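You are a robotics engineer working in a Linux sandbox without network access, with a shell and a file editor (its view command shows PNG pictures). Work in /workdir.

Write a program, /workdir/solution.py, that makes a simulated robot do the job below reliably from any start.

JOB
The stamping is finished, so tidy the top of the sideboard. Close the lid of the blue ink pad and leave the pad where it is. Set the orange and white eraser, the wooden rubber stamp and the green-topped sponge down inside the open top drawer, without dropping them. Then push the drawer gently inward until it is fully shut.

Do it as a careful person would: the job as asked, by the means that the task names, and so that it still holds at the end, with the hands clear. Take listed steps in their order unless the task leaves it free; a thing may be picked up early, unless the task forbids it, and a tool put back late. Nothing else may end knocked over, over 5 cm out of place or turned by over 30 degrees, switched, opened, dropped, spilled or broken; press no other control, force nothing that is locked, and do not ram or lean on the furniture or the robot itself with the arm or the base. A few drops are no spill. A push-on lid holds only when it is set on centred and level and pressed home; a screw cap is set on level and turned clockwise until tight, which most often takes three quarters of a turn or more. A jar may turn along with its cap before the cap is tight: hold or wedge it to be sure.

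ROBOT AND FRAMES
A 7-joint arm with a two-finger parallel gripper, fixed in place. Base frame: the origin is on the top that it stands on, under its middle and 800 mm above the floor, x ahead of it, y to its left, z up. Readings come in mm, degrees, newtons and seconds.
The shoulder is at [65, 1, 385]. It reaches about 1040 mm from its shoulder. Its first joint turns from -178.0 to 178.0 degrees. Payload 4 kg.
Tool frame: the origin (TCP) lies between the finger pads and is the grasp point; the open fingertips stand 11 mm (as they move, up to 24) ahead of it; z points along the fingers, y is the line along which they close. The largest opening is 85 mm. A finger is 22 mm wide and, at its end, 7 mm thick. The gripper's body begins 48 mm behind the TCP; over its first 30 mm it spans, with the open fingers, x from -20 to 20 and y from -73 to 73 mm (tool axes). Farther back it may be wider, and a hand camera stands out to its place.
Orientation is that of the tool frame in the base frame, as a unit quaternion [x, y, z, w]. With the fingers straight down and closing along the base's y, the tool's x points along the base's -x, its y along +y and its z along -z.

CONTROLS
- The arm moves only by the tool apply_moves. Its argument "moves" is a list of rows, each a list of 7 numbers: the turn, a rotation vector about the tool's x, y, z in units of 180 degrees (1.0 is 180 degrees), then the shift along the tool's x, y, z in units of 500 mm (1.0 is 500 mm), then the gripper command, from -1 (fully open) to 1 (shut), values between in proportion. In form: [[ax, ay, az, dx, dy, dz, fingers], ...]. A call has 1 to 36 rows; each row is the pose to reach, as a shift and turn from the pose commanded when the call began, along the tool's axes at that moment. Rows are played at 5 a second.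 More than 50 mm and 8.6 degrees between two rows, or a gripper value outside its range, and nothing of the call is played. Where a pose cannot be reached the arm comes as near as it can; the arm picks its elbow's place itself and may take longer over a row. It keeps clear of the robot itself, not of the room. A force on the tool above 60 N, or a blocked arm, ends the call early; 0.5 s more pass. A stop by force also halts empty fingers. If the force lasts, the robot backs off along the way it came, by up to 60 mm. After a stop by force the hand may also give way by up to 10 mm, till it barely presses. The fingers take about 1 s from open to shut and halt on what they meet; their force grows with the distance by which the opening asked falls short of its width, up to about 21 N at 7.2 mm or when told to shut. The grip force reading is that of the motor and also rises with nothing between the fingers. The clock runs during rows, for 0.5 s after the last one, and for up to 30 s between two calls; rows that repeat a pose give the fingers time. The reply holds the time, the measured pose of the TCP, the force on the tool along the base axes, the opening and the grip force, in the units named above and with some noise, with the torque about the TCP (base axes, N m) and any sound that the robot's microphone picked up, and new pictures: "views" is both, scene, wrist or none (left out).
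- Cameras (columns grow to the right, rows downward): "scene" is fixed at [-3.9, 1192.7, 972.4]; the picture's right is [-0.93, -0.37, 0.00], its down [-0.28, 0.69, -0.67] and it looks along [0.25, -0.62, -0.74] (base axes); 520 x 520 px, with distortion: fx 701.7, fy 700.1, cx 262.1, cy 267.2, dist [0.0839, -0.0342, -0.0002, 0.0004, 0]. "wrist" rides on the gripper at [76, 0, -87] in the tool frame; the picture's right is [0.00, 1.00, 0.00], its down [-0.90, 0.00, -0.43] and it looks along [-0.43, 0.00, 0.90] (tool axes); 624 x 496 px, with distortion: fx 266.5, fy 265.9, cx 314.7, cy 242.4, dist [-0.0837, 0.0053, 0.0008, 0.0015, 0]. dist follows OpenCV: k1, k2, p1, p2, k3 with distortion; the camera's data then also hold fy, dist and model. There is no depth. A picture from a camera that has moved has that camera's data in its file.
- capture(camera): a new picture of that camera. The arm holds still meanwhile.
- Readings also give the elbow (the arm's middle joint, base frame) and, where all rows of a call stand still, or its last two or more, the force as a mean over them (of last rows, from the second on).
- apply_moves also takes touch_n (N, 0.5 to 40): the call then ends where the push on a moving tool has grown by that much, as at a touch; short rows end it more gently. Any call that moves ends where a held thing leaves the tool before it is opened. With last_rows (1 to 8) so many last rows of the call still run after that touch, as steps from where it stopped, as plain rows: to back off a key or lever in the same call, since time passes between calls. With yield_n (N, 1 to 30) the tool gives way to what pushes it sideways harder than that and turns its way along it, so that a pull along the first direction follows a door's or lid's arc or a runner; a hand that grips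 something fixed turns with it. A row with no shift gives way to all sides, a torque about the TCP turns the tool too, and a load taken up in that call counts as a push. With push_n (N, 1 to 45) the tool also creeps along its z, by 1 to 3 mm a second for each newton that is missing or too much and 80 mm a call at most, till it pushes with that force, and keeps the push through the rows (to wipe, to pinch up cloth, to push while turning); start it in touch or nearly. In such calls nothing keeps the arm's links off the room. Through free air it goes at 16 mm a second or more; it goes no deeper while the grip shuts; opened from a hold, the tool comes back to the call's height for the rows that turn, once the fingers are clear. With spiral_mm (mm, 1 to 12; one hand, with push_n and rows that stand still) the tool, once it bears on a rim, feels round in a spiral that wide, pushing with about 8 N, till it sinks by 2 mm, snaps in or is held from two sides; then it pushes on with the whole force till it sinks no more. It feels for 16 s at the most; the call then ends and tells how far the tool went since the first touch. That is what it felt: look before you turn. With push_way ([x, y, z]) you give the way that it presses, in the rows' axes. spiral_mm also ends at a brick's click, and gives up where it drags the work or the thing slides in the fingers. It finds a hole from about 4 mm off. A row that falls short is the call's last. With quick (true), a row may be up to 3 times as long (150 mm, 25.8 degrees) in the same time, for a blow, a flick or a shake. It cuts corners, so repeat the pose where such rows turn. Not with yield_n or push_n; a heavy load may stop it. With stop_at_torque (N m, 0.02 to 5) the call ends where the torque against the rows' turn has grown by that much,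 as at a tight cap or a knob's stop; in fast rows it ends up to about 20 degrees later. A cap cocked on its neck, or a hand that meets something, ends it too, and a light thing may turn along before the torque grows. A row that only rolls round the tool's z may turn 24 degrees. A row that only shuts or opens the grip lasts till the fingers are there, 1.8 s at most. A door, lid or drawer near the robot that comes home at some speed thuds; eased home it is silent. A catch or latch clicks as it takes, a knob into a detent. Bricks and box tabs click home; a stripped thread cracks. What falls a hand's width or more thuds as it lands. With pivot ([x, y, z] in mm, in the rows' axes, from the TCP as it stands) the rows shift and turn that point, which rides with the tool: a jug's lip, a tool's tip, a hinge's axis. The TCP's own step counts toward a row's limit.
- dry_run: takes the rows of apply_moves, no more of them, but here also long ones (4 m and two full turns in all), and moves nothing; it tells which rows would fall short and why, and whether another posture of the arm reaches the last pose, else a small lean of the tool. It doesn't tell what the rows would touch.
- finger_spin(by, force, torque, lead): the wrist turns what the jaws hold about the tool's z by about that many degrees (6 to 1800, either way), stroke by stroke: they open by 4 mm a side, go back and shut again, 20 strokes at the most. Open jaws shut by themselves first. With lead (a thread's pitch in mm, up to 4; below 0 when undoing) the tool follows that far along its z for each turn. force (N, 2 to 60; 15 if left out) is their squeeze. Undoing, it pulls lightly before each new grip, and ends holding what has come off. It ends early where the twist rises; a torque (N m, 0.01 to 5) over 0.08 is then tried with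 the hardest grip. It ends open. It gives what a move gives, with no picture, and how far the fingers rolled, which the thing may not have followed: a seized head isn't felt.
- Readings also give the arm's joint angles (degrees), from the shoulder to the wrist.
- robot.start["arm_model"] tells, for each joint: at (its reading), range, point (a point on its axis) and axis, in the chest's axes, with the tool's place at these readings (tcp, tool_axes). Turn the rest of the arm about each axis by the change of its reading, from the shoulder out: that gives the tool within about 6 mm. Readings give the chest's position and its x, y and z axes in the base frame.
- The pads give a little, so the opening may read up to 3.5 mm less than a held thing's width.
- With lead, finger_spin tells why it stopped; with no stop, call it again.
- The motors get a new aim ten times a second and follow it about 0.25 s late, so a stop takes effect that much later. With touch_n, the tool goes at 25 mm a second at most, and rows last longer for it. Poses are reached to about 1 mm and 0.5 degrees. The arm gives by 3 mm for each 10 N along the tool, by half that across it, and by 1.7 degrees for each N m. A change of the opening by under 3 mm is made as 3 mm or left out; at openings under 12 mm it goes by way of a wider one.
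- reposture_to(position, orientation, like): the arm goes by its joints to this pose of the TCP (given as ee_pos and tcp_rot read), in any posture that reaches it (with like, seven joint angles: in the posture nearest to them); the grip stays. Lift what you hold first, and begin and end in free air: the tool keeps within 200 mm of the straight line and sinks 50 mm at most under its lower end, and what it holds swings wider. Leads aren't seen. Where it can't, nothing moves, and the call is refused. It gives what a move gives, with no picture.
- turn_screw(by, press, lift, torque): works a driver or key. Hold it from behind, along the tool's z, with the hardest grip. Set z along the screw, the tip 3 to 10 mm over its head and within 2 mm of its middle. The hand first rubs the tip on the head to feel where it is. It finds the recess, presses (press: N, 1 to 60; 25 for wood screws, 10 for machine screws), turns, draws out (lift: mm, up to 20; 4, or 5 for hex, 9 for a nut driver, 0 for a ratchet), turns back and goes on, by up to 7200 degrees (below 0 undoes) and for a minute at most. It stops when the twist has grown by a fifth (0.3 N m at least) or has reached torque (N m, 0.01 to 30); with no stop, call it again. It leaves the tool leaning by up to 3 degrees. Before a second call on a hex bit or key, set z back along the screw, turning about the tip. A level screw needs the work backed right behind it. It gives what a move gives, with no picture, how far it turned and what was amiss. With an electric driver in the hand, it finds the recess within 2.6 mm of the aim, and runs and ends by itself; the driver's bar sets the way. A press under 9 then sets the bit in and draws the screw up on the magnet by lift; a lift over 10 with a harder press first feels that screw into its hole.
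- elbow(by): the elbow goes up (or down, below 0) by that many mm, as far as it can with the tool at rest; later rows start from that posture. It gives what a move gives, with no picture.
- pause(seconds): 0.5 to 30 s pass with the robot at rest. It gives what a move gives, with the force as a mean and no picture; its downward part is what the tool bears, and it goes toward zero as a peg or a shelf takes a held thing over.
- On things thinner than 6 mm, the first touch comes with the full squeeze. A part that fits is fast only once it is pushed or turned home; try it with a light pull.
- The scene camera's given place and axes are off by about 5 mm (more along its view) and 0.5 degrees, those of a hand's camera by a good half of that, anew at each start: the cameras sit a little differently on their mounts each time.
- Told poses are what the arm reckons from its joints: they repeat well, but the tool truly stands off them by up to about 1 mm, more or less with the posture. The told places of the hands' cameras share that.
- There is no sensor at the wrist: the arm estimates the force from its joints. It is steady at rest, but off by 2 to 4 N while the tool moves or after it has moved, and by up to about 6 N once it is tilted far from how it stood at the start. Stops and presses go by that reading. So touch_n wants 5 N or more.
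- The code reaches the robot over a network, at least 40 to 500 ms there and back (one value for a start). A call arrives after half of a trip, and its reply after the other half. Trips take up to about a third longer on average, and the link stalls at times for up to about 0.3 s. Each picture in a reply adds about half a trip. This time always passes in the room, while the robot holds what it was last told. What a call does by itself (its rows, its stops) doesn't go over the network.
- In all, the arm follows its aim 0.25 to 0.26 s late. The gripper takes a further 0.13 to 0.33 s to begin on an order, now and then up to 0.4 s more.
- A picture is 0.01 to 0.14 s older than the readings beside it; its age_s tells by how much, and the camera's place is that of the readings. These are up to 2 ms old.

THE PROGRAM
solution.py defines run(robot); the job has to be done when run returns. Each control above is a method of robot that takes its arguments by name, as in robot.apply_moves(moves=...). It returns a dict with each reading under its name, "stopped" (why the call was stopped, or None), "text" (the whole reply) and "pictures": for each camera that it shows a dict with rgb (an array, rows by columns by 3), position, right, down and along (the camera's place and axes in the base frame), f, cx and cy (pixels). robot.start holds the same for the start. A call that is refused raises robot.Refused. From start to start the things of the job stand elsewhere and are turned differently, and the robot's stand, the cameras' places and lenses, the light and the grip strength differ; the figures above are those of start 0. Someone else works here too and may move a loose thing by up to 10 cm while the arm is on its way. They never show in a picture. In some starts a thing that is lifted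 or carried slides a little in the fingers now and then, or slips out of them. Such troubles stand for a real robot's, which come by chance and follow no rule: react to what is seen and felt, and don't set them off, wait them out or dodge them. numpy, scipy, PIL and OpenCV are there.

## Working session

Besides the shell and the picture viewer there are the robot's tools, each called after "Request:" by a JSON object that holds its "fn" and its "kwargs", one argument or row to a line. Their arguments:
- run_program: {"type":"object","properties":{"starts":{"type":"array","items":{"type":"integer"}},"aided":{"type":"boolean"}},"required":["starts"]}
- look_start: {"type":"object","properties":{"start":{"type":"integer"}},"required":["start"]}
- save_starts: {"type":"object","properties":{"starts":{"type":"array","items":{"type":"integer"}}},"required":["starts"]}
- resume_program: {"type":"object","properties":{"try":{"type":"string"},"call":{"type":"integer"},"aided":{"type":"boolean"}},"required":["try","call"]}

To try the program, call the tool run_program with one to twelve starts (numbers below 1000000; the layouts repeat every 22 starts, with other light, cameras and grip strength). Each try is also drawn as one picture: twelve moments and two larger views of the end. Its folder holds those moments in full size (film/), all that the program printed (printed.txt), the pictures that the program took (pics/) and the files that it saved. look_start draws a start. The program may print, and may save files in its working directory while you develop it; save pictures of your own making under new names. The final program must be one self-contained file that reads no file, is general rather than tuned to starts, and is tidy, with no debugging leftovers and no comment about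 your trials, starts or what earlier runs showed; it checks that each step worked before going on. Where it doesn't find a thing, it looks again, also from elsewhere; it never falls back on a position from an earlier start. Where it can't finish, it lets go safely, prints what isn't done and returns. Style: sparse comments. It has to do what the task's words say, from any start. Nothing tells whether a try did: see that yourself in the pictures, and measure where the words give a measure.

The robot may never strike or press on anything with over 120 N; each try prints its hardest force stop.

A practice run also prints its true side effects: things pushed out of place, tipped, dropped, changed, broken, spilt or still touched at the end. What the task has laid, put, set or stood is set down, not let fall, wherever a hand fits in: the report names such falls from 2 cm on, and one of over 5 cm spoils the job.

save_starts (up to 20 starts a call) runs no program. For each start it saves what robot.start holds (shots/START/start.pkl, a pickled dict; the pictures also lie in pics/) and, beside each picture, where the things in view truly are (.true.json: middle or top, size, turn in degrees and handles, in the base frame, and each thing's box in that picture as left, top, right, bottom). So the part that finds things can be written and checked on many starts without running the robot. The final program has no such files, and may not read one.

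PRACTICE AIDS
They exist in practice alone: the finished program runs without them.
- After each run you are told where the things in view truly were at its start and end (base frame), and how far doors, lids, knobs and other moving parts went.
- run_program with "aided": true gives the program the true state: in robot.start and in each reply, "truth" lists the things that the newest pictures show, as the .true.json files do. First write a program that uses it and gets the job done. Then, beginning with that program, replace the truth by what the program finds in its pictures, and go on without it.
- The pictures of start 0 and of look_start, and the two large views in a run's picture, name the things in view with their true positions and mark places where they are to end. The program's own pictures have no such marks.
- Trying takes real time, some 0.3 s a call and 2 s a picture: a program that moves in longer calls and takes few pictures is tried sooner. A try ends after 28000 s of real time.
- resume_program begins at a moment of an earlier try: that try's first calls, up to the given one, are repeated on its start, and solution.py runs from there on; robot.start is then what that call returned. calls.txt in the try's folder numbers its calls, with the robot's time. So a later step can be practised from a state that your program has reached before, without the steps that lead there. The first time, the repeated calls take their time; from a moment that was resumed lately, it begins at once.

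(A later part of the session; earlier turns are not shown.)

```bash
cd /workdir; cat src/a_head.py src/d_plan.py
```

```text
"""Tidy the sideboard: shut the ink pad, set three things down in the drawer, shut the drawer.

Lengths are in mm, angles in degrees. A tool pose is (x, y, z, yaw, pitch, roll): with pitch and
roll at zero the fingers point down and the tool's x (the camera's side) points along yaw.
"""
import functools
import itertools

import cv2
import numpy as np
from scipy.spatial.transform import Rotation

UP = np.array([0.0, 0.0, 1.0])
FULL_OPENING = 85.0
ROOM_FLOOR = -800.0
FAR = 3000.0

# The sideboard, in its own frame: x along the front edge of the top, from the drawer's middle,
# y outward from that edge. The drawer's y values count from the outer face of its front.
TOP_DEPTH, TOP_THICKNESS = 417.0, 25.0
SHUT_FACE = -10.0
FRONT_HALF, FRONT_THICKNESS, FRONT_TOP = 228.0, 18.0, -27.0
INSIDE_HALF, INSIDE_FRONT, INSIDE_BACK = 185.0, -30.0, -349.0
DRAWER_RIM, DRAWER_FLOOR, RAIL_TOP = -122.0, -224.0, -80.0

PAD_SIZE = (110.0, 72.0, 12.0)
HINGE_HEIGHT, LID_THICKNESS = 8.0, 7.0
CUP_RADIUS, CUP_HEIGHT = 39.0, 93.0
SCALE_SIZE = (170.0, 220.0, 18.0)


class Setback(Exception):
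    """A step did not go as planned."""


class NoWay(Setback):
    """None of the goals can be reached."""


def wrap(angle):
    return (angle + 180.0) % 360.0 - 180.0


def heading(vector):
    return np.degrees(np.arctan2(vector[1], vector[0]))


def turn(axis, angle):
    c, s = np.cos(np.radians(angle)), np.sin(np.radians(angle))
    return np.array({"x": [[1, 0, 0], [0, c, -s], [0, s, c]],
                     "y": [[c, 0, s], [0, 1, 0], [-s, 0, c]],
                     "z": [[c, -s, 0], [s, c, 0], [0, 0, 1]]}[axis])


def tool_axes(poses):
    angles = np.asarray(poses, float)[..., 3:] * (1, -1, 1) + (0, 0, 180)
    return Rotation.from_euler("ZYX", angles.reshape(-1, 3), degrees=True).as_matrix().reshape(*angles.shape, 3)


def block(x, y, z):
    return np.array(list(itertools.product(x, y, z)), float)


def drum(radius, heights, sides=12):
    angles = np.linspace(0, 2 * np.pi, sides, endpoint=False)
    return np.array([(radius * np.cos(a), radius * np.sin(a), z) for z in heights for a in angles])


def lattice(xs, ys, z):
    x, y = np.meshgrid(xs, ys)
    return np.dstack([x, y, np.full(x.shape, z)])


def ball(radius, height):
    return np.concatenate([drum(radius * np.cos(a), [height + radius * np.sin(a)], 16)
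                           for a in np.radians(np.arange(-75, 76, 25))])


def rounded(length, width, heights, cut):
    x, y = length / 2, width / 2
    return np.r_[block((-x, x), (cut - y, y - cut), heights), block((cut - x, x - cut), (-y, y), heights)]


class Frame:
    """An upright frame: an origin and a turn about the vertical."""

    def __init__(self, x, y, yaw, z=0.0):
        self.origin, self.yaw, self.axes = np.array([x, y, z], float), yaw, turn("z", yaw)

    def world(self, points):
        return np.asarray(points, float) @ self.axes.T + self.origin

    def local(self, points):
        return (np.asarray(points, float) - self.origin) @ self.axes


class Solid:
    """An upright box in a frame, grown sideways by a radius."""

    def __init__(self, frame, low, high, radius=0.0):
        self.frame, self.low, self.high, self.radius = frame, np.array(low, float), np.array(high, float), radius

    def distance(self, points):
        local = self.frame.local(points)
        x, y, z = np.moveaxis(np.maximum(self.low - local, local - self.high), -1, 0)
        side = corner_distance(x, y) - self.radius
        return corner_distance(side, z)


def corner_distance(a, b):
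    return np.where((a > 0) & (b > 0), np.hypot(a, b), np.maximum(a, b))


def post(frame, x, y, top, radius=0.0):
    """A solid that reaches all the way down, so that what clears it can also come down from above."""
    return Solid(frame, (x[0], y[0], -FAR), (x[-1], y[-1], top), radius)


def fingertip(opening):
    """How far the fingertips stand ahead of the TCP."""
    return np.sqrt(57.5 ** 2 - (opening / 2 - 5.5) ** 2) - 33.0


def knuckle_reach(opening):
    return max(63.0 + 7.0 * opening / FULL_OPENING, opening / 2 + 30.0)


def finger_parts(opening):
    """Convex parts of the fingers and the palm in the tool frame."""
    half, tip, knuckle = opening / 2, fingertip(opening), knuckle_reach(opening)
    outline = [(half, tip - 37), (half + 9, tip - 35), (half + 31, tip - 48), (knuckle, -68),
               (knuckle, -92), (8, -80)]
    finger = [block((-11, 11), (half, half + 7.5), (tip - 38, tip)),
              np.array([(x, y, z) for x in (-19, 19) for y, z in outline])]
    return finger + [part * (1, -1, 1) for part in finger] + [block((-20, 20), (-38, 38), (-85, -52))]




# ---------------------------------------------------------------- planning

BASE = Frame(0, 0, 0)
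SHOULDER, UPPER_ARM, FOREARM, WRIST = np.array([60.0, 0.0, 385.0]), 421.0, 314.0, 311.0
CAMERA, PUSHER = np.array([76.0, 0.0, -86.7]), np.array([-11.0, 0.0, fingertip(0)])
ROBOT = [post(BASE, (-120, 120), (-120, 220), 100), post(BASE, (60,), (0,), 450, 55), post(BASE, (-75,), (180,), FAR, 35)]
ROBOT_OUTLINE = [block((-120, 120), (-120, 220), (58, 100)), drum(110, (0, 60)), drum(50, (100, 400)) + (60, 0, 0),
                 drum(40, (100, 400)) + (-75, 180, 0)]
PITCHES = (0, 12, -12, 22, -22, 32, -32)
LEAST_GAP = 4.0


def outline_points(corners, spacing=11.0):
    corners = np.array(corners, float)
    steps = [np.linspace(a, b, int(np.linalg.norm(b - a) / spacing) + 1, endpoint=False)
             for a, b in zip(corners, corners[1:])]
    return np.concatenate(steps + [corners[-1:]])


@functools.lru_cache(maxsize=None)
def hand_points(opening):
    """Points on the skin of the hand and the wrist, in the tool frame."""
    half, tip = opening / 2, fingertip(opening)
    knuckle = knuckle_reach(opening)
    finger = outline_points([(11, half, tip), (11, half + 7.5, tip), (11, half + 7.5, tip - 33), (19, half + 9, tip - 35),
                             (19, half + 31, tip - 48), (19, knuckle, -68), (19, knuckle, -92)])
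    palm = outline_points([(20, half, tip - 38), (20, 10, -50), (30, 10, -90)], 20)
    quarter = np.r_[finger, palm]
    return np.concatenate([quarter * (x, y, 1) for x in (1, -1) for y in (1, -1)] + [
        block((-55, -35), (-16, 16), (-125, -83)), block((45, 65, 95), (-15, 15), (-115, -82)),
        block((70,), (-45, 0, 45), (-170, -150)), block((40,), (-45, 45), (-170, -150)),
        drum(46, np.arange(-130, -270, -25), 10), drum(62, (-270, -315, -360), 10)])


def raised(pose, by):
    return pose + np.array([0, 0, by, 0, 0, 0])


def at_height(pose, height):
    return raised(pose, height - pose[2])


def between(poses, step, turn_step):
    """Evenly spaced poses from each of these to the next, without the first."""
    path = []
    for a, b in zip(poses, poses[1:]):
        count = max(np.linalg.norm(b[:3] - a[:3]) / step, np.linalg.norm(b[3:] - a[3:]) / turn_step, 1)
        path += list(np.linspace(a, b, int(np.ceil(count)) + 1)[1:])


def carried(poses, points):
    """Points that ride with the tool, at each of the poses."""
    poses = np.asarray(poses, float)
    return points @ np.swapaxes(tool_axes(poses), -1, -2) + poses[..., None, :3]


def clearance(points, solids):
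    return np.min([solid.distance(points).min(axis=-1) for solid in solids], axis=0)


def azimuth(poses):
    return np.degrees(np.arctan2(poses[..., 1] - SHOULDER[1], poses[..., 0] - SHOULDER[0]))


def unwound(poses, middle=0.0):
    """The same poses, with the yaw that keeps the last joint nearest to its middle."""
    poses = np.array(poses, float)
    poses[..., 3] = azimuth(poses) + middle + wrap(poses[..., 3] - azimuth(poses) - middle)
    return poses


def shoulder_to_wrist(poses):
    return poses[..., :3] - WRIST * tool_axes(poses)[..., 2] - SHOULDER


def limits(poses):
    """How much the arm's stretch has to spare, and how far the hand is twisted."""
    poses = np.asarray(poses, float)
    span = np.linalg.norm(shoulder_to_wrist(poses), axis=-1)
    return np.minimum(UPPER_ARM + FOREARM - 12 - span, span - 252), poses[..., 3] - azimuth(poses)


def bend(poses):
    """How far the wrist is bent inward, with the elbow up. Near zero it can flip over."""
    line, fingers = shoulder_to_wrist(poses), tool_axes(poses)[..., 2]
    span, out = np.linalg.norm(line, axis=-1), np.linalg.norm(line[..., :2], axis=-1)
    dip = np.arccos(np.clip((FOREARM ** 2 + span ** 2 - UPPER_ARM ** 2) / (2 * FOREARM * span), -1, 1))
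    slope = np.arctan2(fingers[..., 2], (fingers * line)[..., :2].sum(axis=-1) / out)
    return np.degrees(np.arctan2(line[..., 2], out) - dip - slope)


def elbow_room(poses, wall):
    """How near the wall the elbow may come: as the wrist gets straight, it swings into line with the hand."""
    in_line = poses[..., :3] - (WRIST + FOREARM) * tool_axes(poses)[..., 2]
    return wall.distance(in_line) + 6 * np.maximum(bend(poses) - 10, 0)


def reachable(path, middle):
    spare, twist = limits(path)
    return spare.min() > -5 and np.abs(twist - middle).max() < max(168, abs(twist[0] - middle) + 3)


def strain(poses):
    """A cost for poses near the limits of the arm; beyond them it is huge."""
    spare, twist = limits(poses)
    twist = np.abs(wrap(twist))
    return 0.01 * twist + 0.1 * np.maximum(25 - spare, 0) + 100 * ((spare < 0) | (twist > 155))


def comfort(gap, enough):
    """A merit for a clearance: it grows quickly up to enough, then hardly; too little is ruled out."""
    return np.minimum(gap, enough) + 0.1 * np.minimum(gap, 3 * enough) - np.where(gap < LEAST_GAP, 100, 0)


def ranked(items, merits):
    return [items[k] for k in np.argsort(-np.asarray(merits), kind="stable") if merits[k] > -50]


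class Grasp:
    """A pose of the tool in the frame of a thing, so that the thing stays level wherever it is taken.

    With a skew the fingers come at the thing a little askew and turn it as they shut.
    Foam is only pinched, since a full grip would fold it.
    """

    def __init__(self, rest, point, yaw, width, pitch, skew=0):
        self.rest, self.point, self.width, self.skew = rest, np.array(point), width, skew
        self.opening = min(width + 22 + abs(skew) / 3, FULL_OPENING)
        self.release = min(width + 14, FULL_OPENING)
        self.squeeze = 0.0 if rest.firm else 0.72 * width
        axes = tool_axes((0, 0, 0, yaw, pitch, 0))
        tip = fingertip(self.squeeze or width)
        position = self.point - (tip - min(point[2], 23)) * axes[:, 2]
        lowest = position[2] + tip * axes[2, 2] - 11 * abs(axes[2, 0])
        position[2] += max((2.0 if rest.firm else 4.0) - lowest, 0)
        self.local = np.r_[position, yaw, pitch, 0]
        self.kind = rest, yaw, pitch
        x, y, height = rest.size / (2, 2, 1)
        foot = outline_points([(x, y, 0), (-x, y, 0), (-x, -y, 0), (x, -y, 0), (x, y, 0)], 16)
        self.load = (np.r_[foot, drum(min(y, 17), (0.8 * height,), 8)] - position) @ axes
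        self.cost = 0.15 * abs(pitch) + 0.25 * abs(point[0]) + 0.25 * abs(skew) + (4 if width > rest.size[1] + 5 else 0)

    def pickup(self, frame):
        turned = Frame(*frame.world(self.point)[:2], frame.yaw + self.skew, frame.origin[2])
        position = turned.world(self.local[:3] - self.point * (1, 1, 0))
        return unwound(np.r_[position, self.local[3:] + (turned.yaw, 0, 0)])

    def thing_frame(self, pose, floor):
        yaw = pose[3] - self.local[3]
        return Frame(*(pose[:3] - turn("z", yaw) @ self.local[:3])[:2], yaw, floor)


def plan_grasps(thing, solids, wall, failed):
    """The ways to take a thing with their merits, the best first; those that have failed count for less."""
    options = []
    for (point, yaw, width), flip, pitch in itertools.product(thing.rest.grips, (0, 180), PITCHES):
        for skew in (0, 20, -20) if width < 25 else (0,):
            grasp = Grasp(thing.rest, point, yaw + flip, width, pitch, skew)
            pose = grasp.pickup(thing.frame)
            gap = clearance(carried(pose, np.r_[hand_points(grasp.opening), hand_points(width)]), solids)
            effort = strain([raised(pose, by) for by in (0, 60, 120)]).max() + 0.08 * max(150 - elbow_room(pose, wall), 0)
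            options.append((grasp, comfort(gap, 14) - grasp.cost - effort - 5 * failed.count(grasp.kind)))
    return ranked(options, [merit for _, merit in options])


def plan_spots(grasp, frame, area, solids, kept=(), shunned=()):
    """Tool poses that set the thing down in an area of a frame, the best first, and the best merit.

    The thing also stays out of the kept solids, and off the shunned ones if that comes cheap.
    """
    hand = hand_points(grasp.release)
    (x0, x1), (y0, y1), floor = area

    def poses(places):
        x, y, yaw = np.moveaxis(np.asarray(places, float), -1, 0)
        position = frame.world(np.stack([x, y, 0 * x + floor + grasp.local[2]], axis=-1))
        return np.concatenate([position, np.stack([yaw + frame.yaw, 0 * x + grasp.local[4], 0 * x], axis=-1)], axis=-1)

    def merit(places):
        pose = poses(places)
        load = carried(pose, grasp.load)
        gap = np.minimum(clearance(carried(pose, hand), solids), clearance(load, [*solids, *kept]))
        overlap = np.clip(-clearance(load, shunned), 0, 20) if shunned else 0
        outside = np.any((places[..., :2] < (x0, y0)) | (places[..., :2] > (x1, y1)), axis=-1)
        return np.minimum(gap, 14) + 0.1 * np.minimum(gap, 40) - strain(pose) - 0.1 * overlap - 200 * outside, gap

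    grid = block(np.linspace(x0, x1, 11), np.linspace(y0, y1, 6), range(0, 360, 30))
    starts = grid[np.argsort(-merit(grid)[0])[:5]]
    found = sorted((climb(lambda place: merit(place)[0], start, (12, 10, 12), 2) for start in starts), key=lambda f: -f[1])
    found = [(place, value) for place, value in found if merit(place)[1] >= LEAST_GAP and value > -50]
    return [unwound(poses(place)) for place, _ in found], (found[0][1] if found else -np.inf)


def room_for(grasp, pose):
    """Solids round the thing and the lower part of the hand at a pose."""
    frame = Frame(*pose[:2], pose[3], pose[2] - grasp.local[2])
    points = frame.local(carried(pose, np.r_[hand_points(grasp.release), grasp.load]))
    layers = [(low, points[points[:, 2] < high]) for low, high in ((-50, 35), (35, 90))]
    return [Solid(frame, (*layer[:, :2].min(axis=0), low), (*layer[:, :2].max(axis=0), FAR), 4) for low, layer in layers]


def plan_routes(start, goal, points, solids, lowest, hubs, allowed):
    """Ways up, across and down to a goal, the lowest first; the hand may stop at a hub to turn."""
    ends = [at_height(start, 400), at_height(goal, 400)]
    wanted = min(24.0, clearance(carried(ends, points), solids).min() - 2)
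    for height in np.arange(max(start[2], goal[2], lowest), 380, 25):
        first, last = at_height(start, height), at_height(goal, height)
        ways = [[first, last]]
        for hub in sorted(hubs, key=lambda hub: np.linalg.norm(hub - first[:3]) + np.linalg.norm(hub - last[:3])):
            before, after = np.r_[hub[:2], first[2:]], np.r_[hub[:2], last[2:]]
            ways += [[first, before, last], [first, after, last], [first, before, after, last]]
        for way in ways:
            path = between(way, 25, 10)
            if allowed(path) and clearance(carried(path, points), solids).min() >= wanted:
                yield way + [goal]


def plan_lid_pushes(pad, solids):
    """Paths on which the shut fingertips push the lid over from behind, the best first."""
    radius = PAD_SIZE[1] - 12
    arc = [(radius * np.cos(a), HINGE_HEIGHT + radius * np.sin(a))
           for a in np.radians(np.linspace(min(pad.angle + 30, 90), 25, 6))]
    if pad.angle > 70:
        _, y, z = pad.frame.local(pad.on_lid((0, PAD_SIZE[1], LID_THICKNESS)))
        arc = [(min(y - pad.hinge[1] - 10, -10), min(z - 8, arc[0][1])), (-5, min(z - 8, arc[0][1]))] + arc[1:]
    arc.append((arc[-1][0], PAD_SIZE[2] + 3))
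    tips = block((-11, 11), (-7.5, 7.5), (fingertip(0),))
    paths, costs = [], []
    for x, yaw, pitch in itertools.product((0, -20, 20, -38, 38), range(0, 360, 30), (0, 15, -15, 30, -30)):
        corners = tips @ tool_axes((0, 0, 0, yaw, pitch, 0)).T
        lead = np.array([corners[:, 0].mean(), corners[:, 1].max(), corners[:, 2].min()])
        points = pad.frame.world([(x, pad.hinge[1] + y, z) for y, z in arc] - lead)
        path = np.c_[points, np.tile((pad.frame.yaw + yaw, pitch, 0), (len(arc), 1))]
        path[:, 3] = unwound(path[0])[3]
        paths.append(path)
        costs.append(0.1 * abs(x) + 0.15 * abs(pitch) + (1.5 if yaw % 90 else 0))
    checked = np.array(paths)[:, (0, len(arc) // 2, -1)]
    gaps = clearance(carried(checked, hand_points(0)), solids).min(axis=1)
    return ranked(paths, comfort(gaps, 18) - strain(checked).max(axis=1) - costs)


def plan_vantages(point, height, solids):
    """Poses at a height with the camera above a point, or as near to that as there is room for."""
    shifts = block((0, -40, 40, -90, 90), (0, -40, 40, -90, 90), (0,))
    angles = block(range(0, 360, 30), (10, 25), (0,))
    poses = np.array([np.r_[np.r_[point[:2], height] + shift, angle] for shift in shifts for angle in angles])
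    poses[:, :2] -= (tool_axes(poses) @ CAMERA)[:, :2]
    gaps = clearance(carried(poses, hand_points(FULL_OPENING)), solids)
    offsets = np.repeat(np.linalg.norm(shifts, axis=1), len(angles))
    costs = 2 * strain(poses) + 0.3 * np.maximum(20 - bend(poses), 0) + 0.12 * offsets
    return ranked(unwound(poses), comfort(gaps - 15, 15) - costs)


def plan_drawer_push(board):
    """Poses that carry the shut fingertips from before the open drawer's front to past its shut place.

    The hand leans outward, as it has to under the top's overhang, wherever the reach allows it.
    """
    toward_robot = np.sign(board.frame.local((0, 0, 0))[0])
    faces = np.r_[np.arange(board.face + 22, SHUT_FACE + 30, -30), SHUT_FACE - 25]
    for x in toward_robot * np.array([0, 50, 100, 150]):
        path = []
        for y in faces:
            options = np.array([np.r_[board.frame.world((x, y, FRONT_TOP - 38)), board.frame.yaw + 90, -lean, 0]
                                for lean in range(38, 11, -2)])
            options[:, :3] -= tool_axes(options) @ PUSHER
            path += list(options[strain(options) < 3][:1])
        if len(path) == len(faces) and path[-1][4] < -35:
            path = np.array(path)
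            path[:, 3] = unwound(path[0])[3]
            yield path
```

```bash
cd /workdir; cat src/e_arm.py
```

```text
# ---------------------------------------------------------------- the arm

class Arm:
    def __init__(self, robot):
        self.robot, self.asked, self.wall = robot, FULL_OPENING, None
        self.read(robot.start)

    def read(self, reply):
        self.axes = Rotation.from_quat(reply["tcp_rot"]).as_matrix()
        yaw, pitch, roll = Rotation.from_matrix(self.axes).as_euler("ZYX", degrees=True)
        self.pose = np.r_[reply["ee_pos"], yaw, -pitch, wrap(roll - 180)]
        self.joints = np.array(reply["joint angles"])
        self.pose = unwound(self.pose, self.joints[4] + self.joints[6])
        self.flip = 180 * np.sign(self.joints[4]) if abs(self.joints[4]) > 90 and self.joints[5] < 0 else 0
        self.opening, self.grip = reply["opening"], reply["gripper_force"]
        self.elbow, self.heard = np.array(reply["elbow"]), reply.get("heard") or ""
        self.force = np.array(reply["ft_force"])  # dev
        open("trace.txt", "a").write(f"{reply['time']:.1f} {self.pose.round().tolist()} q {np.round(reply['joint angles']).tolist()} w {round(float(self.wall.distance(np.array(reply['elbow'])))) if self.wall else 0} f {self.force.tolist()} o {self.opening} {self.grip} {self.heard} {str(reply.get('stopped'))[:70]}\n".replace(".0,", ",").replace(".0]", "]"))  # dev
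        return reply.get("stopped")

    def rows(self, path):
        turns = Rotation.from_matrix(self.axes.T @ tool_axes(path)).as_rotvec() / np.pi
        for before, after in zip(turns, turns[1:]):
            if np.linalg.norm(after - before) > 1:
                after *= 1 - 2 / np.linalg.norm(after)
        shifts = (path[:, :3] - self.pose[:3]) @ self.axes / 500
        return np.c_[turns, shifts, np.full(len(path), 1 - 2 * self.asked / FULL_OPENING)].tolist()

    def can(self, poses):
        path = between([self.pose, *poses], 60, 20)
        path = path[np.unique(np.linspace(0, len(path) - 1, 36).round().astype(int))]
        text = self.robot.dry_run(moves=self.rows(path))["text"]
        if "fall short" in text: open("trace.txt", "a").write(f"DRY {self.pose.round()} {poses[-1].round()} {len(poses)} {text[:300]}\n")  # dev
        return "fall short" not in text

    def wall_gap(self, point):
        return self.wall.distance(point) if self.wall else FAR

    def move(self, poses, step=35.0, touch=None, smooth=False):
        """Goes through the poses, resting at each unless smooth. Returns why it was stopped, or None.

        The elbow swings as the arm sees fit, so no call is long enough to bring it to the wall.
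        """
        poses = np.array([self.pose, *poses])
        poses[1:, 3] -= 360 * np.round((poses[1, 3] - poses[0, 3]) / 360)
        path, swing = between(poses if smooth else np.repeat(poses, 2, axis=0)[1:], step, 7), 0.7
        if self.wall and elbow_room(path, self.wall).min() < 170:
            path, swing = between([self.pose, *path], 8, 1.5), 3.0
        options = {"touch_n": touch} if touch else {}
        while len(path):
            gap = self.wall_gap(self.elbow)
            lengths = np.linalg.norm(np.diff(np.r_[[self.pose], path], axis=0) * (1, 1, 1, 5, 9, 9), axis=1)
            count = np.clip(np.searchsorted(swing * np.cumsum(lengths), gap - 70), 1, 36)
            stopped = self.read(self.robot.apply_moves(moves=self.rows(path[:count]), **options))
            if stopped:
                return stopped
            path = path[count:]
            self.closest = min(getattr(self, "closest", 999), self.wall_gap(self.elbow))  # dev
            if self.pose[2] > 0:
                self.raise_elbow()
            if self.wall_gap(self.elbow) < min(75, gap - 2):
                return "the elbow is too near the wall"
        return None

    def go(self, poses, step=35.0, **options):
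        stopped = self.move(poses, step, **options)
        if stopped:
            raise Setback(stopped)
        if np.linalg.norm(self.pose[:3] - poses[-1][:3]) > 8:
            raise Setback("the arm fell short of its goal")

    def fingers(self, opening):
        self.asked = opening
        self.read(self.robot.apply_moves(moves=[[0] * 6 + [1 - 2 * opening / FULL_OPENING]] * 3))

    def wait(self, seconds):
        self.read(self.robot.pause(seconds=seconds))

    def flip_back(self):
        like = self.joints * (1, 1, 1, 1, 1, -1, 1) + (0, 0, 0, 0, -self.flip, 0, self.flip)
        stopped = self.read(self.robot.reposture_to(position=self.pose[:3].tolist(), like=like.tolist(),
                                                    orientation=Rotation.from_matrix(self.axes).as_quat().tolist()))
        if stopped:
            raise Setback(stopped)

    def raise_elbow(self):
        """Brings the elbow back over the line from shoulder to wrist, unless that takes it near the wall."""
        side = np.cross(UP, shoulder_to_wrist(self.pose))
        offset = side * ((self.elbow - SHOULDER) @ side) / (side @ side)
        now, then = self.wall_gap(self.elbow), self.wall_gap(self.elbow - offset)
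        if np.linalg.norm(offset) > (20 if now < 130 else 45) and then > min(now, 150):
            self.read(self.robot.elbow(by=200))
```

```bash
cd /workdir; head -c 29000 src/f_job.py
```

```text
# ---------------------------------------------------------------- the job

HOVER, CARRY_GAP = 150.0, 45.0
ATTEMPTS = 7


class Job:
    def __init__(self, robot):
        self.robot, self.arm = robot, Arm(robot)
        self.white, self.shift = white_point(robot.start["pictures"]["wrist"]["rgb"]), np.zeros(3)
        self.board = self.pad = self.chosen = self.held = self.source = self.lost_at = None
        self.targets, self.failed = [], []
        self.things, self.stowed = {}, {}
        self.cups, self.scale, self.contents, self.flat = [], [], [], []

    # ---- looking

    def shot(self):
        return self.robot.capture(camera="wrist")["pictures"]["wrist"], self.arm.pose, self.arm.opening

    def view(self, shot=None, zoom=1.0):
        picture, pose, opening = shot or self.shot()
        hidden = [carried(pose, part) for part in finger_parts(opening)] + ROBOT_OUTLINE
        return View(picture, self.white, self.shift, hidden, zoom)

    def top_solids(self, without=None):
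        loose = [thing for name, thing in {**self.things, "pad": self.pad}.items() if thing and name != without]
        return [*ROBOT, self.board.wall(), *self.scale, *itertools.chain(*self.cups, *(thing.solids() for thing in loose))]

    def drawer_solids(self):
        return [*self.board.solids(), *self.contents, *itertools.chain(*(thing.solids() for thing in self.stowed.values()))]

    def solids(self):
        return self.top_solids() + self.drawer_solids()

    def note(self, views):
        """Takes in what the views show of the top."""
        for name in THINGS:
            if name not in self.stowed and not (name in self.things and follow(self.things[name], views)):
                found = find_thing(name, views, 0, self.board.on_top)
                if found:
                    self.things[name] = found
        for cup in find_cups(views, self.board):
            if all(np.linalg.norm(cup[0].frame.origin - known[0].frame.origin) > 15 for known in self.cups):
                if len(views) == 1: print("new cup", cup[0].frame.origin.round())  # dev
                self.cups.append(cup)

    def look_over(self, point, height):
        self.arm.fingers(FULL_OPENING)
        self.travel(plan_vantages(point, height, self.solids())[:6])
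        return self.view()

    def search(self, found):
        """Looks over the top from one place after another, until found(view) gives something."""
        base = self.board.frame.local((0, 0, 0))[0]
        for ahead, y in itertools.product((400, 580, 260, 740), (-90, -310)):
            try:
                result = found(self.look_over(self.board.frame.world((base - np.sign(base) * ahead, y, 0)), 230))
            except Setback:
                continue
            if result:
                return result
        return None

    def away(self, x, y, z, pitch, turned=0):
        """A pose over the sideboard with the camera facing away from the robot; x counts away from it too."""
        side = -np.sign(self.board.frame.local((0, 0, 0))[0])
        yaw = self.board.frame.yaw + 90 + side * (turned - 90)
        return unwound(np.r_[self.board.frame.world((side * x, y, z)), yaw, pitch, 0])

    def drawer_candidates(self):
        scene = self.robot.start["pictures"]["scene"]
        yield from find_sideboards(View(scene, white_point(scene["rgb"]), zoom=0.5))[:3]
        home = at_height(self.arm.pose, 360)
        for twist in (120, 40, -40, -120):
            self.arm.go([at_height(self.arm.pose, 360), np.r_[home[:3], azimuth(home) + twist, 0, 0]])
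            yield from find_sideboards(self.view(zoom=0.5))[:1]

    def find_drawer(self):
        """Goes over each place where the drawer seems to be, until the hand's camera confirms one."""
        for self.board in self.drawer_candidates():
            try:
                self.travel([self.away(-60, 90, 230, 15)], 230)
            except Setback:
                continue
            shot = self.shot()
            self.white = white_point(shot[0]["rgb"])
            view, rough = self.view(shot, 0.7), self.board.frame
            starts = [(*rough.world((x, 0, 0))[:2], rough.yaw, 200) for x in (0, -60, 60)]
            self.board, quality = fit_sideboard([view], starts, (20, 20, 4, 20))
            if quality > 0.5 and self.board.setting(view) > 0.4 and self.board.on_top((0, 0, 0)):
                return shot
        raise Setback("the open drawer was not found")

    def shots_of_top(self):
        base, shots = -abs(self.board.frame.local((0, 0, 0))[0]), []
        for ahead, pitch in ((540, 15), (370, 0)):
            self.travel([self.away(base + ahead, -170, 300, pitch)])
            shots.append(self.shot())
        return shots

    def survey(self):
        self.arm.fingers(FULL_OPENING)
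        shots = [self.find_drawer()]
        self.travel([self.away(40, 90, 230, 15, turned) for turned in (165, 140, -140)])
        shots += [self.shot(), *self.shots_of_top()]
        tools = [(picture["position"] - tool_axes(pose) @ CAMERA, tool_axes(pose)) for picture, pose, _ in shots]
        self.shift = mount_shift([View(picture, self.white) for picture, _, _ in shots], tools)
        views = [self.view(shot) for shot in shots]
        self.board = Sideboard(*np.mean([refit_sideboard(view, self.board).place for view in views[:2]], axis=0))
        self.contents, self.flat = find_contents(views[0], self.board)
        self.scale = find_scale(views, self.board)
        self.pad = find_pad(views, self.board.on_top)
        self.note(views)

    # ---- moving

    def travel(self, goals, lowest=HOVER):
        """Goes to the first of the goals that a clear way leads to, and returns its number."""
        if self.arm.flip and not self.held:
            self.right_wrist()
        return self.take_route(goals, lowest)

    def take_route(self, goals, lowest):
        points = np.r_[hand_points(self.held.width), self.held.load] if self.held else hand_points(self.arm.asked)
        hubs = self.board.frame.world(block((-200, -100, 0, 100), (-200, -70, 60), (0,)))
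        self.arm.wall = self.board.wall()
        for number, goal in enumerate(goals):
            routes = plan_routes(self.arm.pose, unwound(goal, self.arm.flip), points, self.solids(), lowest, hubs, self.allowed)
            for route in itertools.islice(routes, 5):
                if self.arm.can(route):
                    self.arm.go(route, 25 if self.held else 40)
                    return number
        raise NoWay("no clear way was found")

    def allowed(self, path):
        """A load stays over the furniture, and an empty hand keeps its wrist bent."""
        if not reachable(path, self.arm.flip) or elbow_room(path, self.board.wall()).min() < 100:
            return False
        if not self.held:
            return bend(path).min() > 8
        points = [self.held.thing_frame(pose, 0).origin for pose in path]
        return all(self.board.on_top(point, 5) or self.board.in_drawer(point) for point in points)

    def right_wrist(self):
        """Turns a flipped wrist back, in the free air over the drawer."""
        x, y, z = self.away(-60, 90, 240, 0)[:3]
        outward = heading((x, y) - SHOULDER[:2])
        self.take_route([np.r_[x, y, z, outward + self.arm.flip / 2, 0, -self.arm.flip / 9]], HOVER)
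        if self.arm.flip:
            self.arm.flip_back()

    def rise(self, height=HOVER):
        if self.arm.pose[2] < height - 5:
            self.arm.move([at_height(self.arm.pose, height)], 25)

    def feel_down(self, pose, early):
        """Goes down until it meets something at most early mm above the pose, and tells whether it did.

        A light touch that comes early may be the joints' friction, so it is tried again more firmly.
        """
        for force in (5, 10, 10, 10):
            before = self.arm.pose[2]
            if not self.arm.move([raised(pose, -10)], 2.0, touch=force):
                return False
            self.check_hold()
            above = self.arm.pose[2] - pose[2]
            if above < min(early, 5) or force > 5 and before - self.arm.pose[2] < 2:
                return above < early
        return False

    # ---- the lid

    def refit_pad(self, view):
        """The pad as a view shows it, whether or not it is still in its place, or None."""
        self.note([view])
        x, y, _ = self.pad.frame.origin
        pad, quality = fit_pad([view], [(x, y, self.pad.frame.yaw, angle) for angle in (2, 30, 70, 105)], (6, 6, 6, 10))
        print("pad", round(pad.angle), round(quality, 2), end="; ")  # dev
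        inked = find_pad([view], self.board.on_top)
        if inked and np.linalg.norm(inked.frame.origin - pad.frame.origin) > 10:
            return inked
        return pad if quality > 0.5 else inked

    def look_at_pad(self):
        """Looks from above the hinge, from where both sides of the lid are seen."""
        return self.refit_pad(self.look_over(self.pad.frame.world(self.pad.hinge + (0, -25, 0)), 190))

    def close_lid(self):
        known = self.pad
        self.pad = self.pad and self.look_at_pad()
        if not self.pad:
            self.pad = known
            self.pad = self.search(lambda view: find_pad([view], self.board.on_top)) or known
            self.pad = self.pad and (self.look_at_pad() or self.pad)
        if not self.pad:
            raise Setback("the ink pad was not found")
        paths = plan_lid_pushes(self.pad, self.top_solids("pad"))[:8]
        self.arm.fingers(0)
        path = paths[self.travel([at_height(path[0], HOVER) for path in paths])]
        seen = self.refit_pad(self.view())
        if seen and np.abs(seen.frame.world(seen.hinge) - self.pad.frame.world(self.pad.hinge)).max() > 12:
            self.pad = seen
            raise Setback("the ink pad has moved")
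        self.arm.go([raised(path[0], 25)], 25)
        self.arm.go([path[0]], 5, touch=10)
        self.arm.go(list(path[1:-1]), 6, smooth=True)
        pressed = self.feel_down(path[-1], 3)
        print("lid", pressed, round(self.arm.pose[2] - path[-1][2], 1), self.arm.heard)  # dev
        self.rise()
        seen = self.look_at_pad()
        self.pad = seen or self.pad
        if not pressed or seen and seen.angle > 12:
            raise Setback("the lid is not shut")
        self.pad.angle = 0

    # ---- the three things

    def drawer_area(self):
        return (35 - INSIDE_HALF, INSIDE_HALF - 35), (20, self.board.face + INSIDE_FRONT - 20), DRAWER_FLOOR

    def spots(self, grasp, kept):
        return plan_spots(grasp, self.board.frame, self.drawer_area(), self.drawer_solids(), kept, self.flat)

    def room_for_sponge(self):
        """The sponge comes last and is the hardest to fit in, so its place is kept free."""
        rest = THINGS["sponge"][2][0]
        options = [(*self.spots(grasp, ()), grasp) for grasp in (Grasp(rest, *rest.grips[0], pitch) for pitch in PITCHES[:3])]
        poses, _, grasp = max(options, key=lambda option: option[1] - option[2].cost)
        return room_for(grasp, poses[0]) if poses else []

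    def plan(self, thing):
        """Grasps that also let the thing be set down in the drawer, the best first, each with its spots there."""
        grasps = plan_grasps(thing, self.top_solids(thing.name), self.board.wall(), self.failed)
        last = thing.name == "sponge" or "sponge" in self.stowed
        for kept in ([],) if last else (self.room_for_sponge(), []):
            tried, plans = {}, []
            for grasp, merit in grasps:
                if plans and max(plan[0] for plan in plans) > merit + 11:
                    break
                key = tuple(grasp.local.round())
                if key not in tried and sum(other[4] == key[4] for other in tried) < (5 if thing.name == "stamp" else 2):
                    tried[key] = self.spots(grasp, kept)
                spots, room = tried.get(key, ([], 0))
                plans += [(merit + room, grasp, spots)] if spots else []
            if plans:
                return [plan[1:] for plan in sorted(plans, key=lambda plan: -plan[0])]
        return []

    def look_round(self):
        """Takes in the top afresh, forgetting cups that are no longer where they were."""
        self.arm.fingers(FULL_OPENING)
        views = [self.view(shot) for shot in self.shots_of_top()]
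        self.cups = []
        self.note(views)

    def search_for(self, name):
        def found(view):
            self.note([view])
            return self.things.get(name)

        return self.things.get(name) or self.search(found)

    def approach(self, name):
        """Brings the open fingers round the thing, looking on the way. Returns the grasp, its pose and its spots.

        The hand shades the thing from close by, so a close look that fails is heeded only once.
        """
        doubted = False
        for _ in range(6):
            thing = self.search_for(name)
            if not thing:
                raise Setback(f"the {name} was not found")
            plans = self.plan(thing)[:6]
            if not plans:
                self.look_round()
                raise Setback(f"there is no room to take the {name} and set it down")
            self.arm.fingers(FULL_OPENING)
            grasp, spots = plans[self.travel([at_height(grasp.pickup(thing.frame), HOVER) for grasp, _ in plans])]
            self.chosen, view = grasp.kind, self.view()
            thing = self.things[name] = follow(thing, [view])
            if not thing:
                del self.things[name]
            self.note([view])
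            if not thing:
                print(name, "not there")  # dev
                continue
            pose = grasp.pickup(thing.frame)
            if clearance(carried(pose, hand_points(grasp.opening)), self.top_solids(name)) < LEAST_GAP / 2:
                print(name, "tight")  # dev
                continue
            self.arm.fingers(grasp.opening)
            self.arm.go([at_height(pose, HOVER), raised(pose, thing.rest.size[2] - grasp.point[2] + 45)], 25)
            near = follow(thing, [self.view()])
            print(name, "q %.2f" % thing.quality, near and "%.2f %s" % (near.quality, (near.frame.origin - thing.frame.origin)[:2].round(1)), "p", grasp.local[4], "sk", grasp.skew, "w", round(grasp.width))  # dev
            if near or doubted:
                thing = self.things[name] = near or thing
                pose = grasp.pickup(thing.frame)
                self.arm.go([at_height(pose, self.arm.pose[2]), pose], 5, touch=10)
                if doubted or follow(thing, [self.view()]):
                    return grasp, pose, spots
            print(name, "doubted")  # dev
            doubted = True
            self.rise()
        raise Setback(f"the {name} could not be approached")

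    def holding(self):
        if self.held.rest.firm:
            return self.held.width - 9 < self.arm.opening < self.held.width + 5
        return self.arm.grip > 2

    def check_hold(self):
        if self.held and not self.holding():
            raise Setback("the grip is empty")

    def take(self, name):
        grasp, pose, spots = self.approach(name)
        self.arm.fingers(grasp.squeeze)
        print(name, "grip", self.arm.opening, self.arm.grip)  # dev
        self.held, self.source, self.targets = grasp, pose, list(spots)
        if not self.holding():
            self.release()
            raise Setback(f"the {name} is not in the grip")
        del self.things[name]
        self.arm.go([raised(pose, CARRY_GAP)], 10)
        self.check_hold()

    def release(self):
        self.arm.fingers(min(max(self.held.release, self.arm.opening + 14), FULL_OPENING))
        self.held = None
        self.arm.move([raised(self.arm.pose, 40)], 8)
        self.rise(110)

    def set_down(self, poses):
        """Sets the held thing down by one of these poses, which is then used up. Returns the thing's frame."""
        height = self.held.local[2] + CARRY_GAP
        try:
            pose = poses.pop(self.travel([at_height(pose, height) for pose in poses], height))
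        except NoWay:
            poses.clear()
            raise
        self.check_hold()
        self.arm.go([raised(pose, 35)], 10, touch=15)
        self.check_hold()
        if not self.feel_down(pose, 25):
            raise Setback("it did not come to rest where the floor should be")
        print("down", self.board.frame.local(pose[:3])[:2].round(), round(wrap(pose[3] - self.board.frame.yaw)), round(self.arm.pose[2] - pose[2], 1), self.arm.opening, self.arm.grip)  # dev
        frame = self.held.thing_frame(self.arm.pose, pose[2] - self.held.local[2])
        self.release()
        return frame

    def see_in_drawer(self, name):
        """Looks into the drawer, from up to three places, and tells whether the thing lies there."""
        for x, y in ((-30, 90), (-30, 190), (80, 60)):
            view = self.look_over(self.board.frame.world((x, y, 0)), 130)
            found = name in self.stowed and follow(self.stowed[name], [view])
            found = found or find_thing(name, [view], DRAWER_FLOOR, self.board.in_drawer)
            if found:
                self.stowed[name] = found
                print(name, "in drawer", self.board.frame.local(found.frame.origin)[:2].round(), round(found.quality, 2))  # dev
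                return True
        return False

    def stow(self, name):
        if self.lost_at is not None:
            place, self.lost_at = self.lost_at, None
            self.note([self.look_over(place, 200)])
        if not self.held and name not in self.things and self.see_in_drawer(name):
            return
        if not self.held:
            self.take(name)
        rest = self.held.rest
        if not self.targets:
            self.things[name] = Thing(name, rest, self.set_down([self.source]))
            raise Setback(f"there is no place for the {name} as it is held")
        self.stowed[name] = Thing(name, rest, self.set_down(self.targets))
        if not self.see_in_drawer(name):
            felt = self.stowed.pop(name)
            if self.search_for(name):
                raise Setback(f"the {name} is still on the top")
            self.stowed[name] = felt

    # ---- the drawer

    def pushed_to(self, pose=None):
        return self.board.frame.local(carried(self.arm.pose if pose is None else pose, np.array([PUSHER]))[0])[1]

    def push_home(self, path):
        """Pushes slowly to the end stop, and harder only while the catch has not been heard."""
        for part, step in ((path[1:-1][:2], 4), (path[3:-1], 8)):
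            stopped = len(part) and self.arm.move(list(part), step, smooth=True)
            if stopped:
                raise Setback(stopped)
        for force in (12, 17, 22):
            stopped = self.arm.move([path[-1]], 1.5, touch=force)
            print("drawer", bool(stopped), round(self.pushed_to(), 1), self.arm.heard, self.arm.force)  # dev
            if "click" in self.arm.heard:
                break
        if not stopped or self.pushed_to() > SHUT_FACE + (20 if "click" in self.arm.heard else 8):
            raise Setback("the drawer did not come home")

    def shut_drawer(self):
        self.arm.fingers(0)
        paths = list(plan_drawer_push(self.board))
        path = paths[self.travel([at_height(path[0], 90) for path in paths], 90)]
        self.arm.go([path[0]], 20)
        try:
            self.push_home(path)
        finally:
            self.board.face = np.clip(self.pushed_to(), SHUT_FACE, self.board.face)
            behind = [pose for pose in path if self.pushed_to(pose) > self.board.face + 40]
            back = behind[-1] if behind else path[0]
            self.arm.move([back, at_height(back, 120)], 20)

    # ---- setbacks

    def recover(self):
        """Notes whether the thing is still in the fingers, and gets clear."""
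        self.failed.append(self.chosen)
        self.arm.wait(0.5)
        if self.held and not self.holding():
            self.held, self.lost_at = None, self.arm.pose[:3]
        self.arm.raise_elbow()
        self.rise(self.held.local[2] + CARRY_GAP if self.held else HOVER)

    def let_go(self):
        """Puts back what is still held, or failing that lowers it until it rests on something."""
        try:
            self.set_down([self.source])
        except (Setback, self.robot.Refused):
            self.recover()
            if self.held and self.arm.move([at_height(self.arm.pose, DRAWER_FLOOR)], 4, touch=6):
                self.release()

    def attempt(self, step, *arguments):
        """Tries a step until it works. Returns what stood in its way, or None."""
        for _ in range(ATTEMPTS):
            try:
                return step(*arguments)
            except (Setback, self.robot.Refused) as setback:
                trouble = str(setback)
                print("SETBACK", step.__name__, *arguments, trouble[:200], self.arm.pose.round(), self.arm.opening)  # dev
            self.recover()
        if self.held:
            self.let_go()
        return trouble


def run(robot):
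    job = Job(robot)
    trouble = job.attempt(job.survey)
    if trouble:
        print(f"Nothing is done: {trouble}.")
        return
    print("survey", job.board.frame.origin[:2].round(), round(job.board.frame.yaw, 1), round(job.board.face), len(job.things), len(job.cups), job.shift.round(1))  # dev
    troubles = {"closing the lid": job.attempt(job.close_lid)}
    for name in THINGS:
        troubles[f"putting the {name} away"] = job.attempt(job.stow, name)
    troubles["shutting the drawer"] = "things are left on the top" if job.things else job.attempt(job.shut_drawer)
    print("elbow", round(float(job.arm.closest)))  # dev
    for step, trouble in troubles.items():
        if trouble:
            print(f"Not done: {step} ({trouble}).")
```

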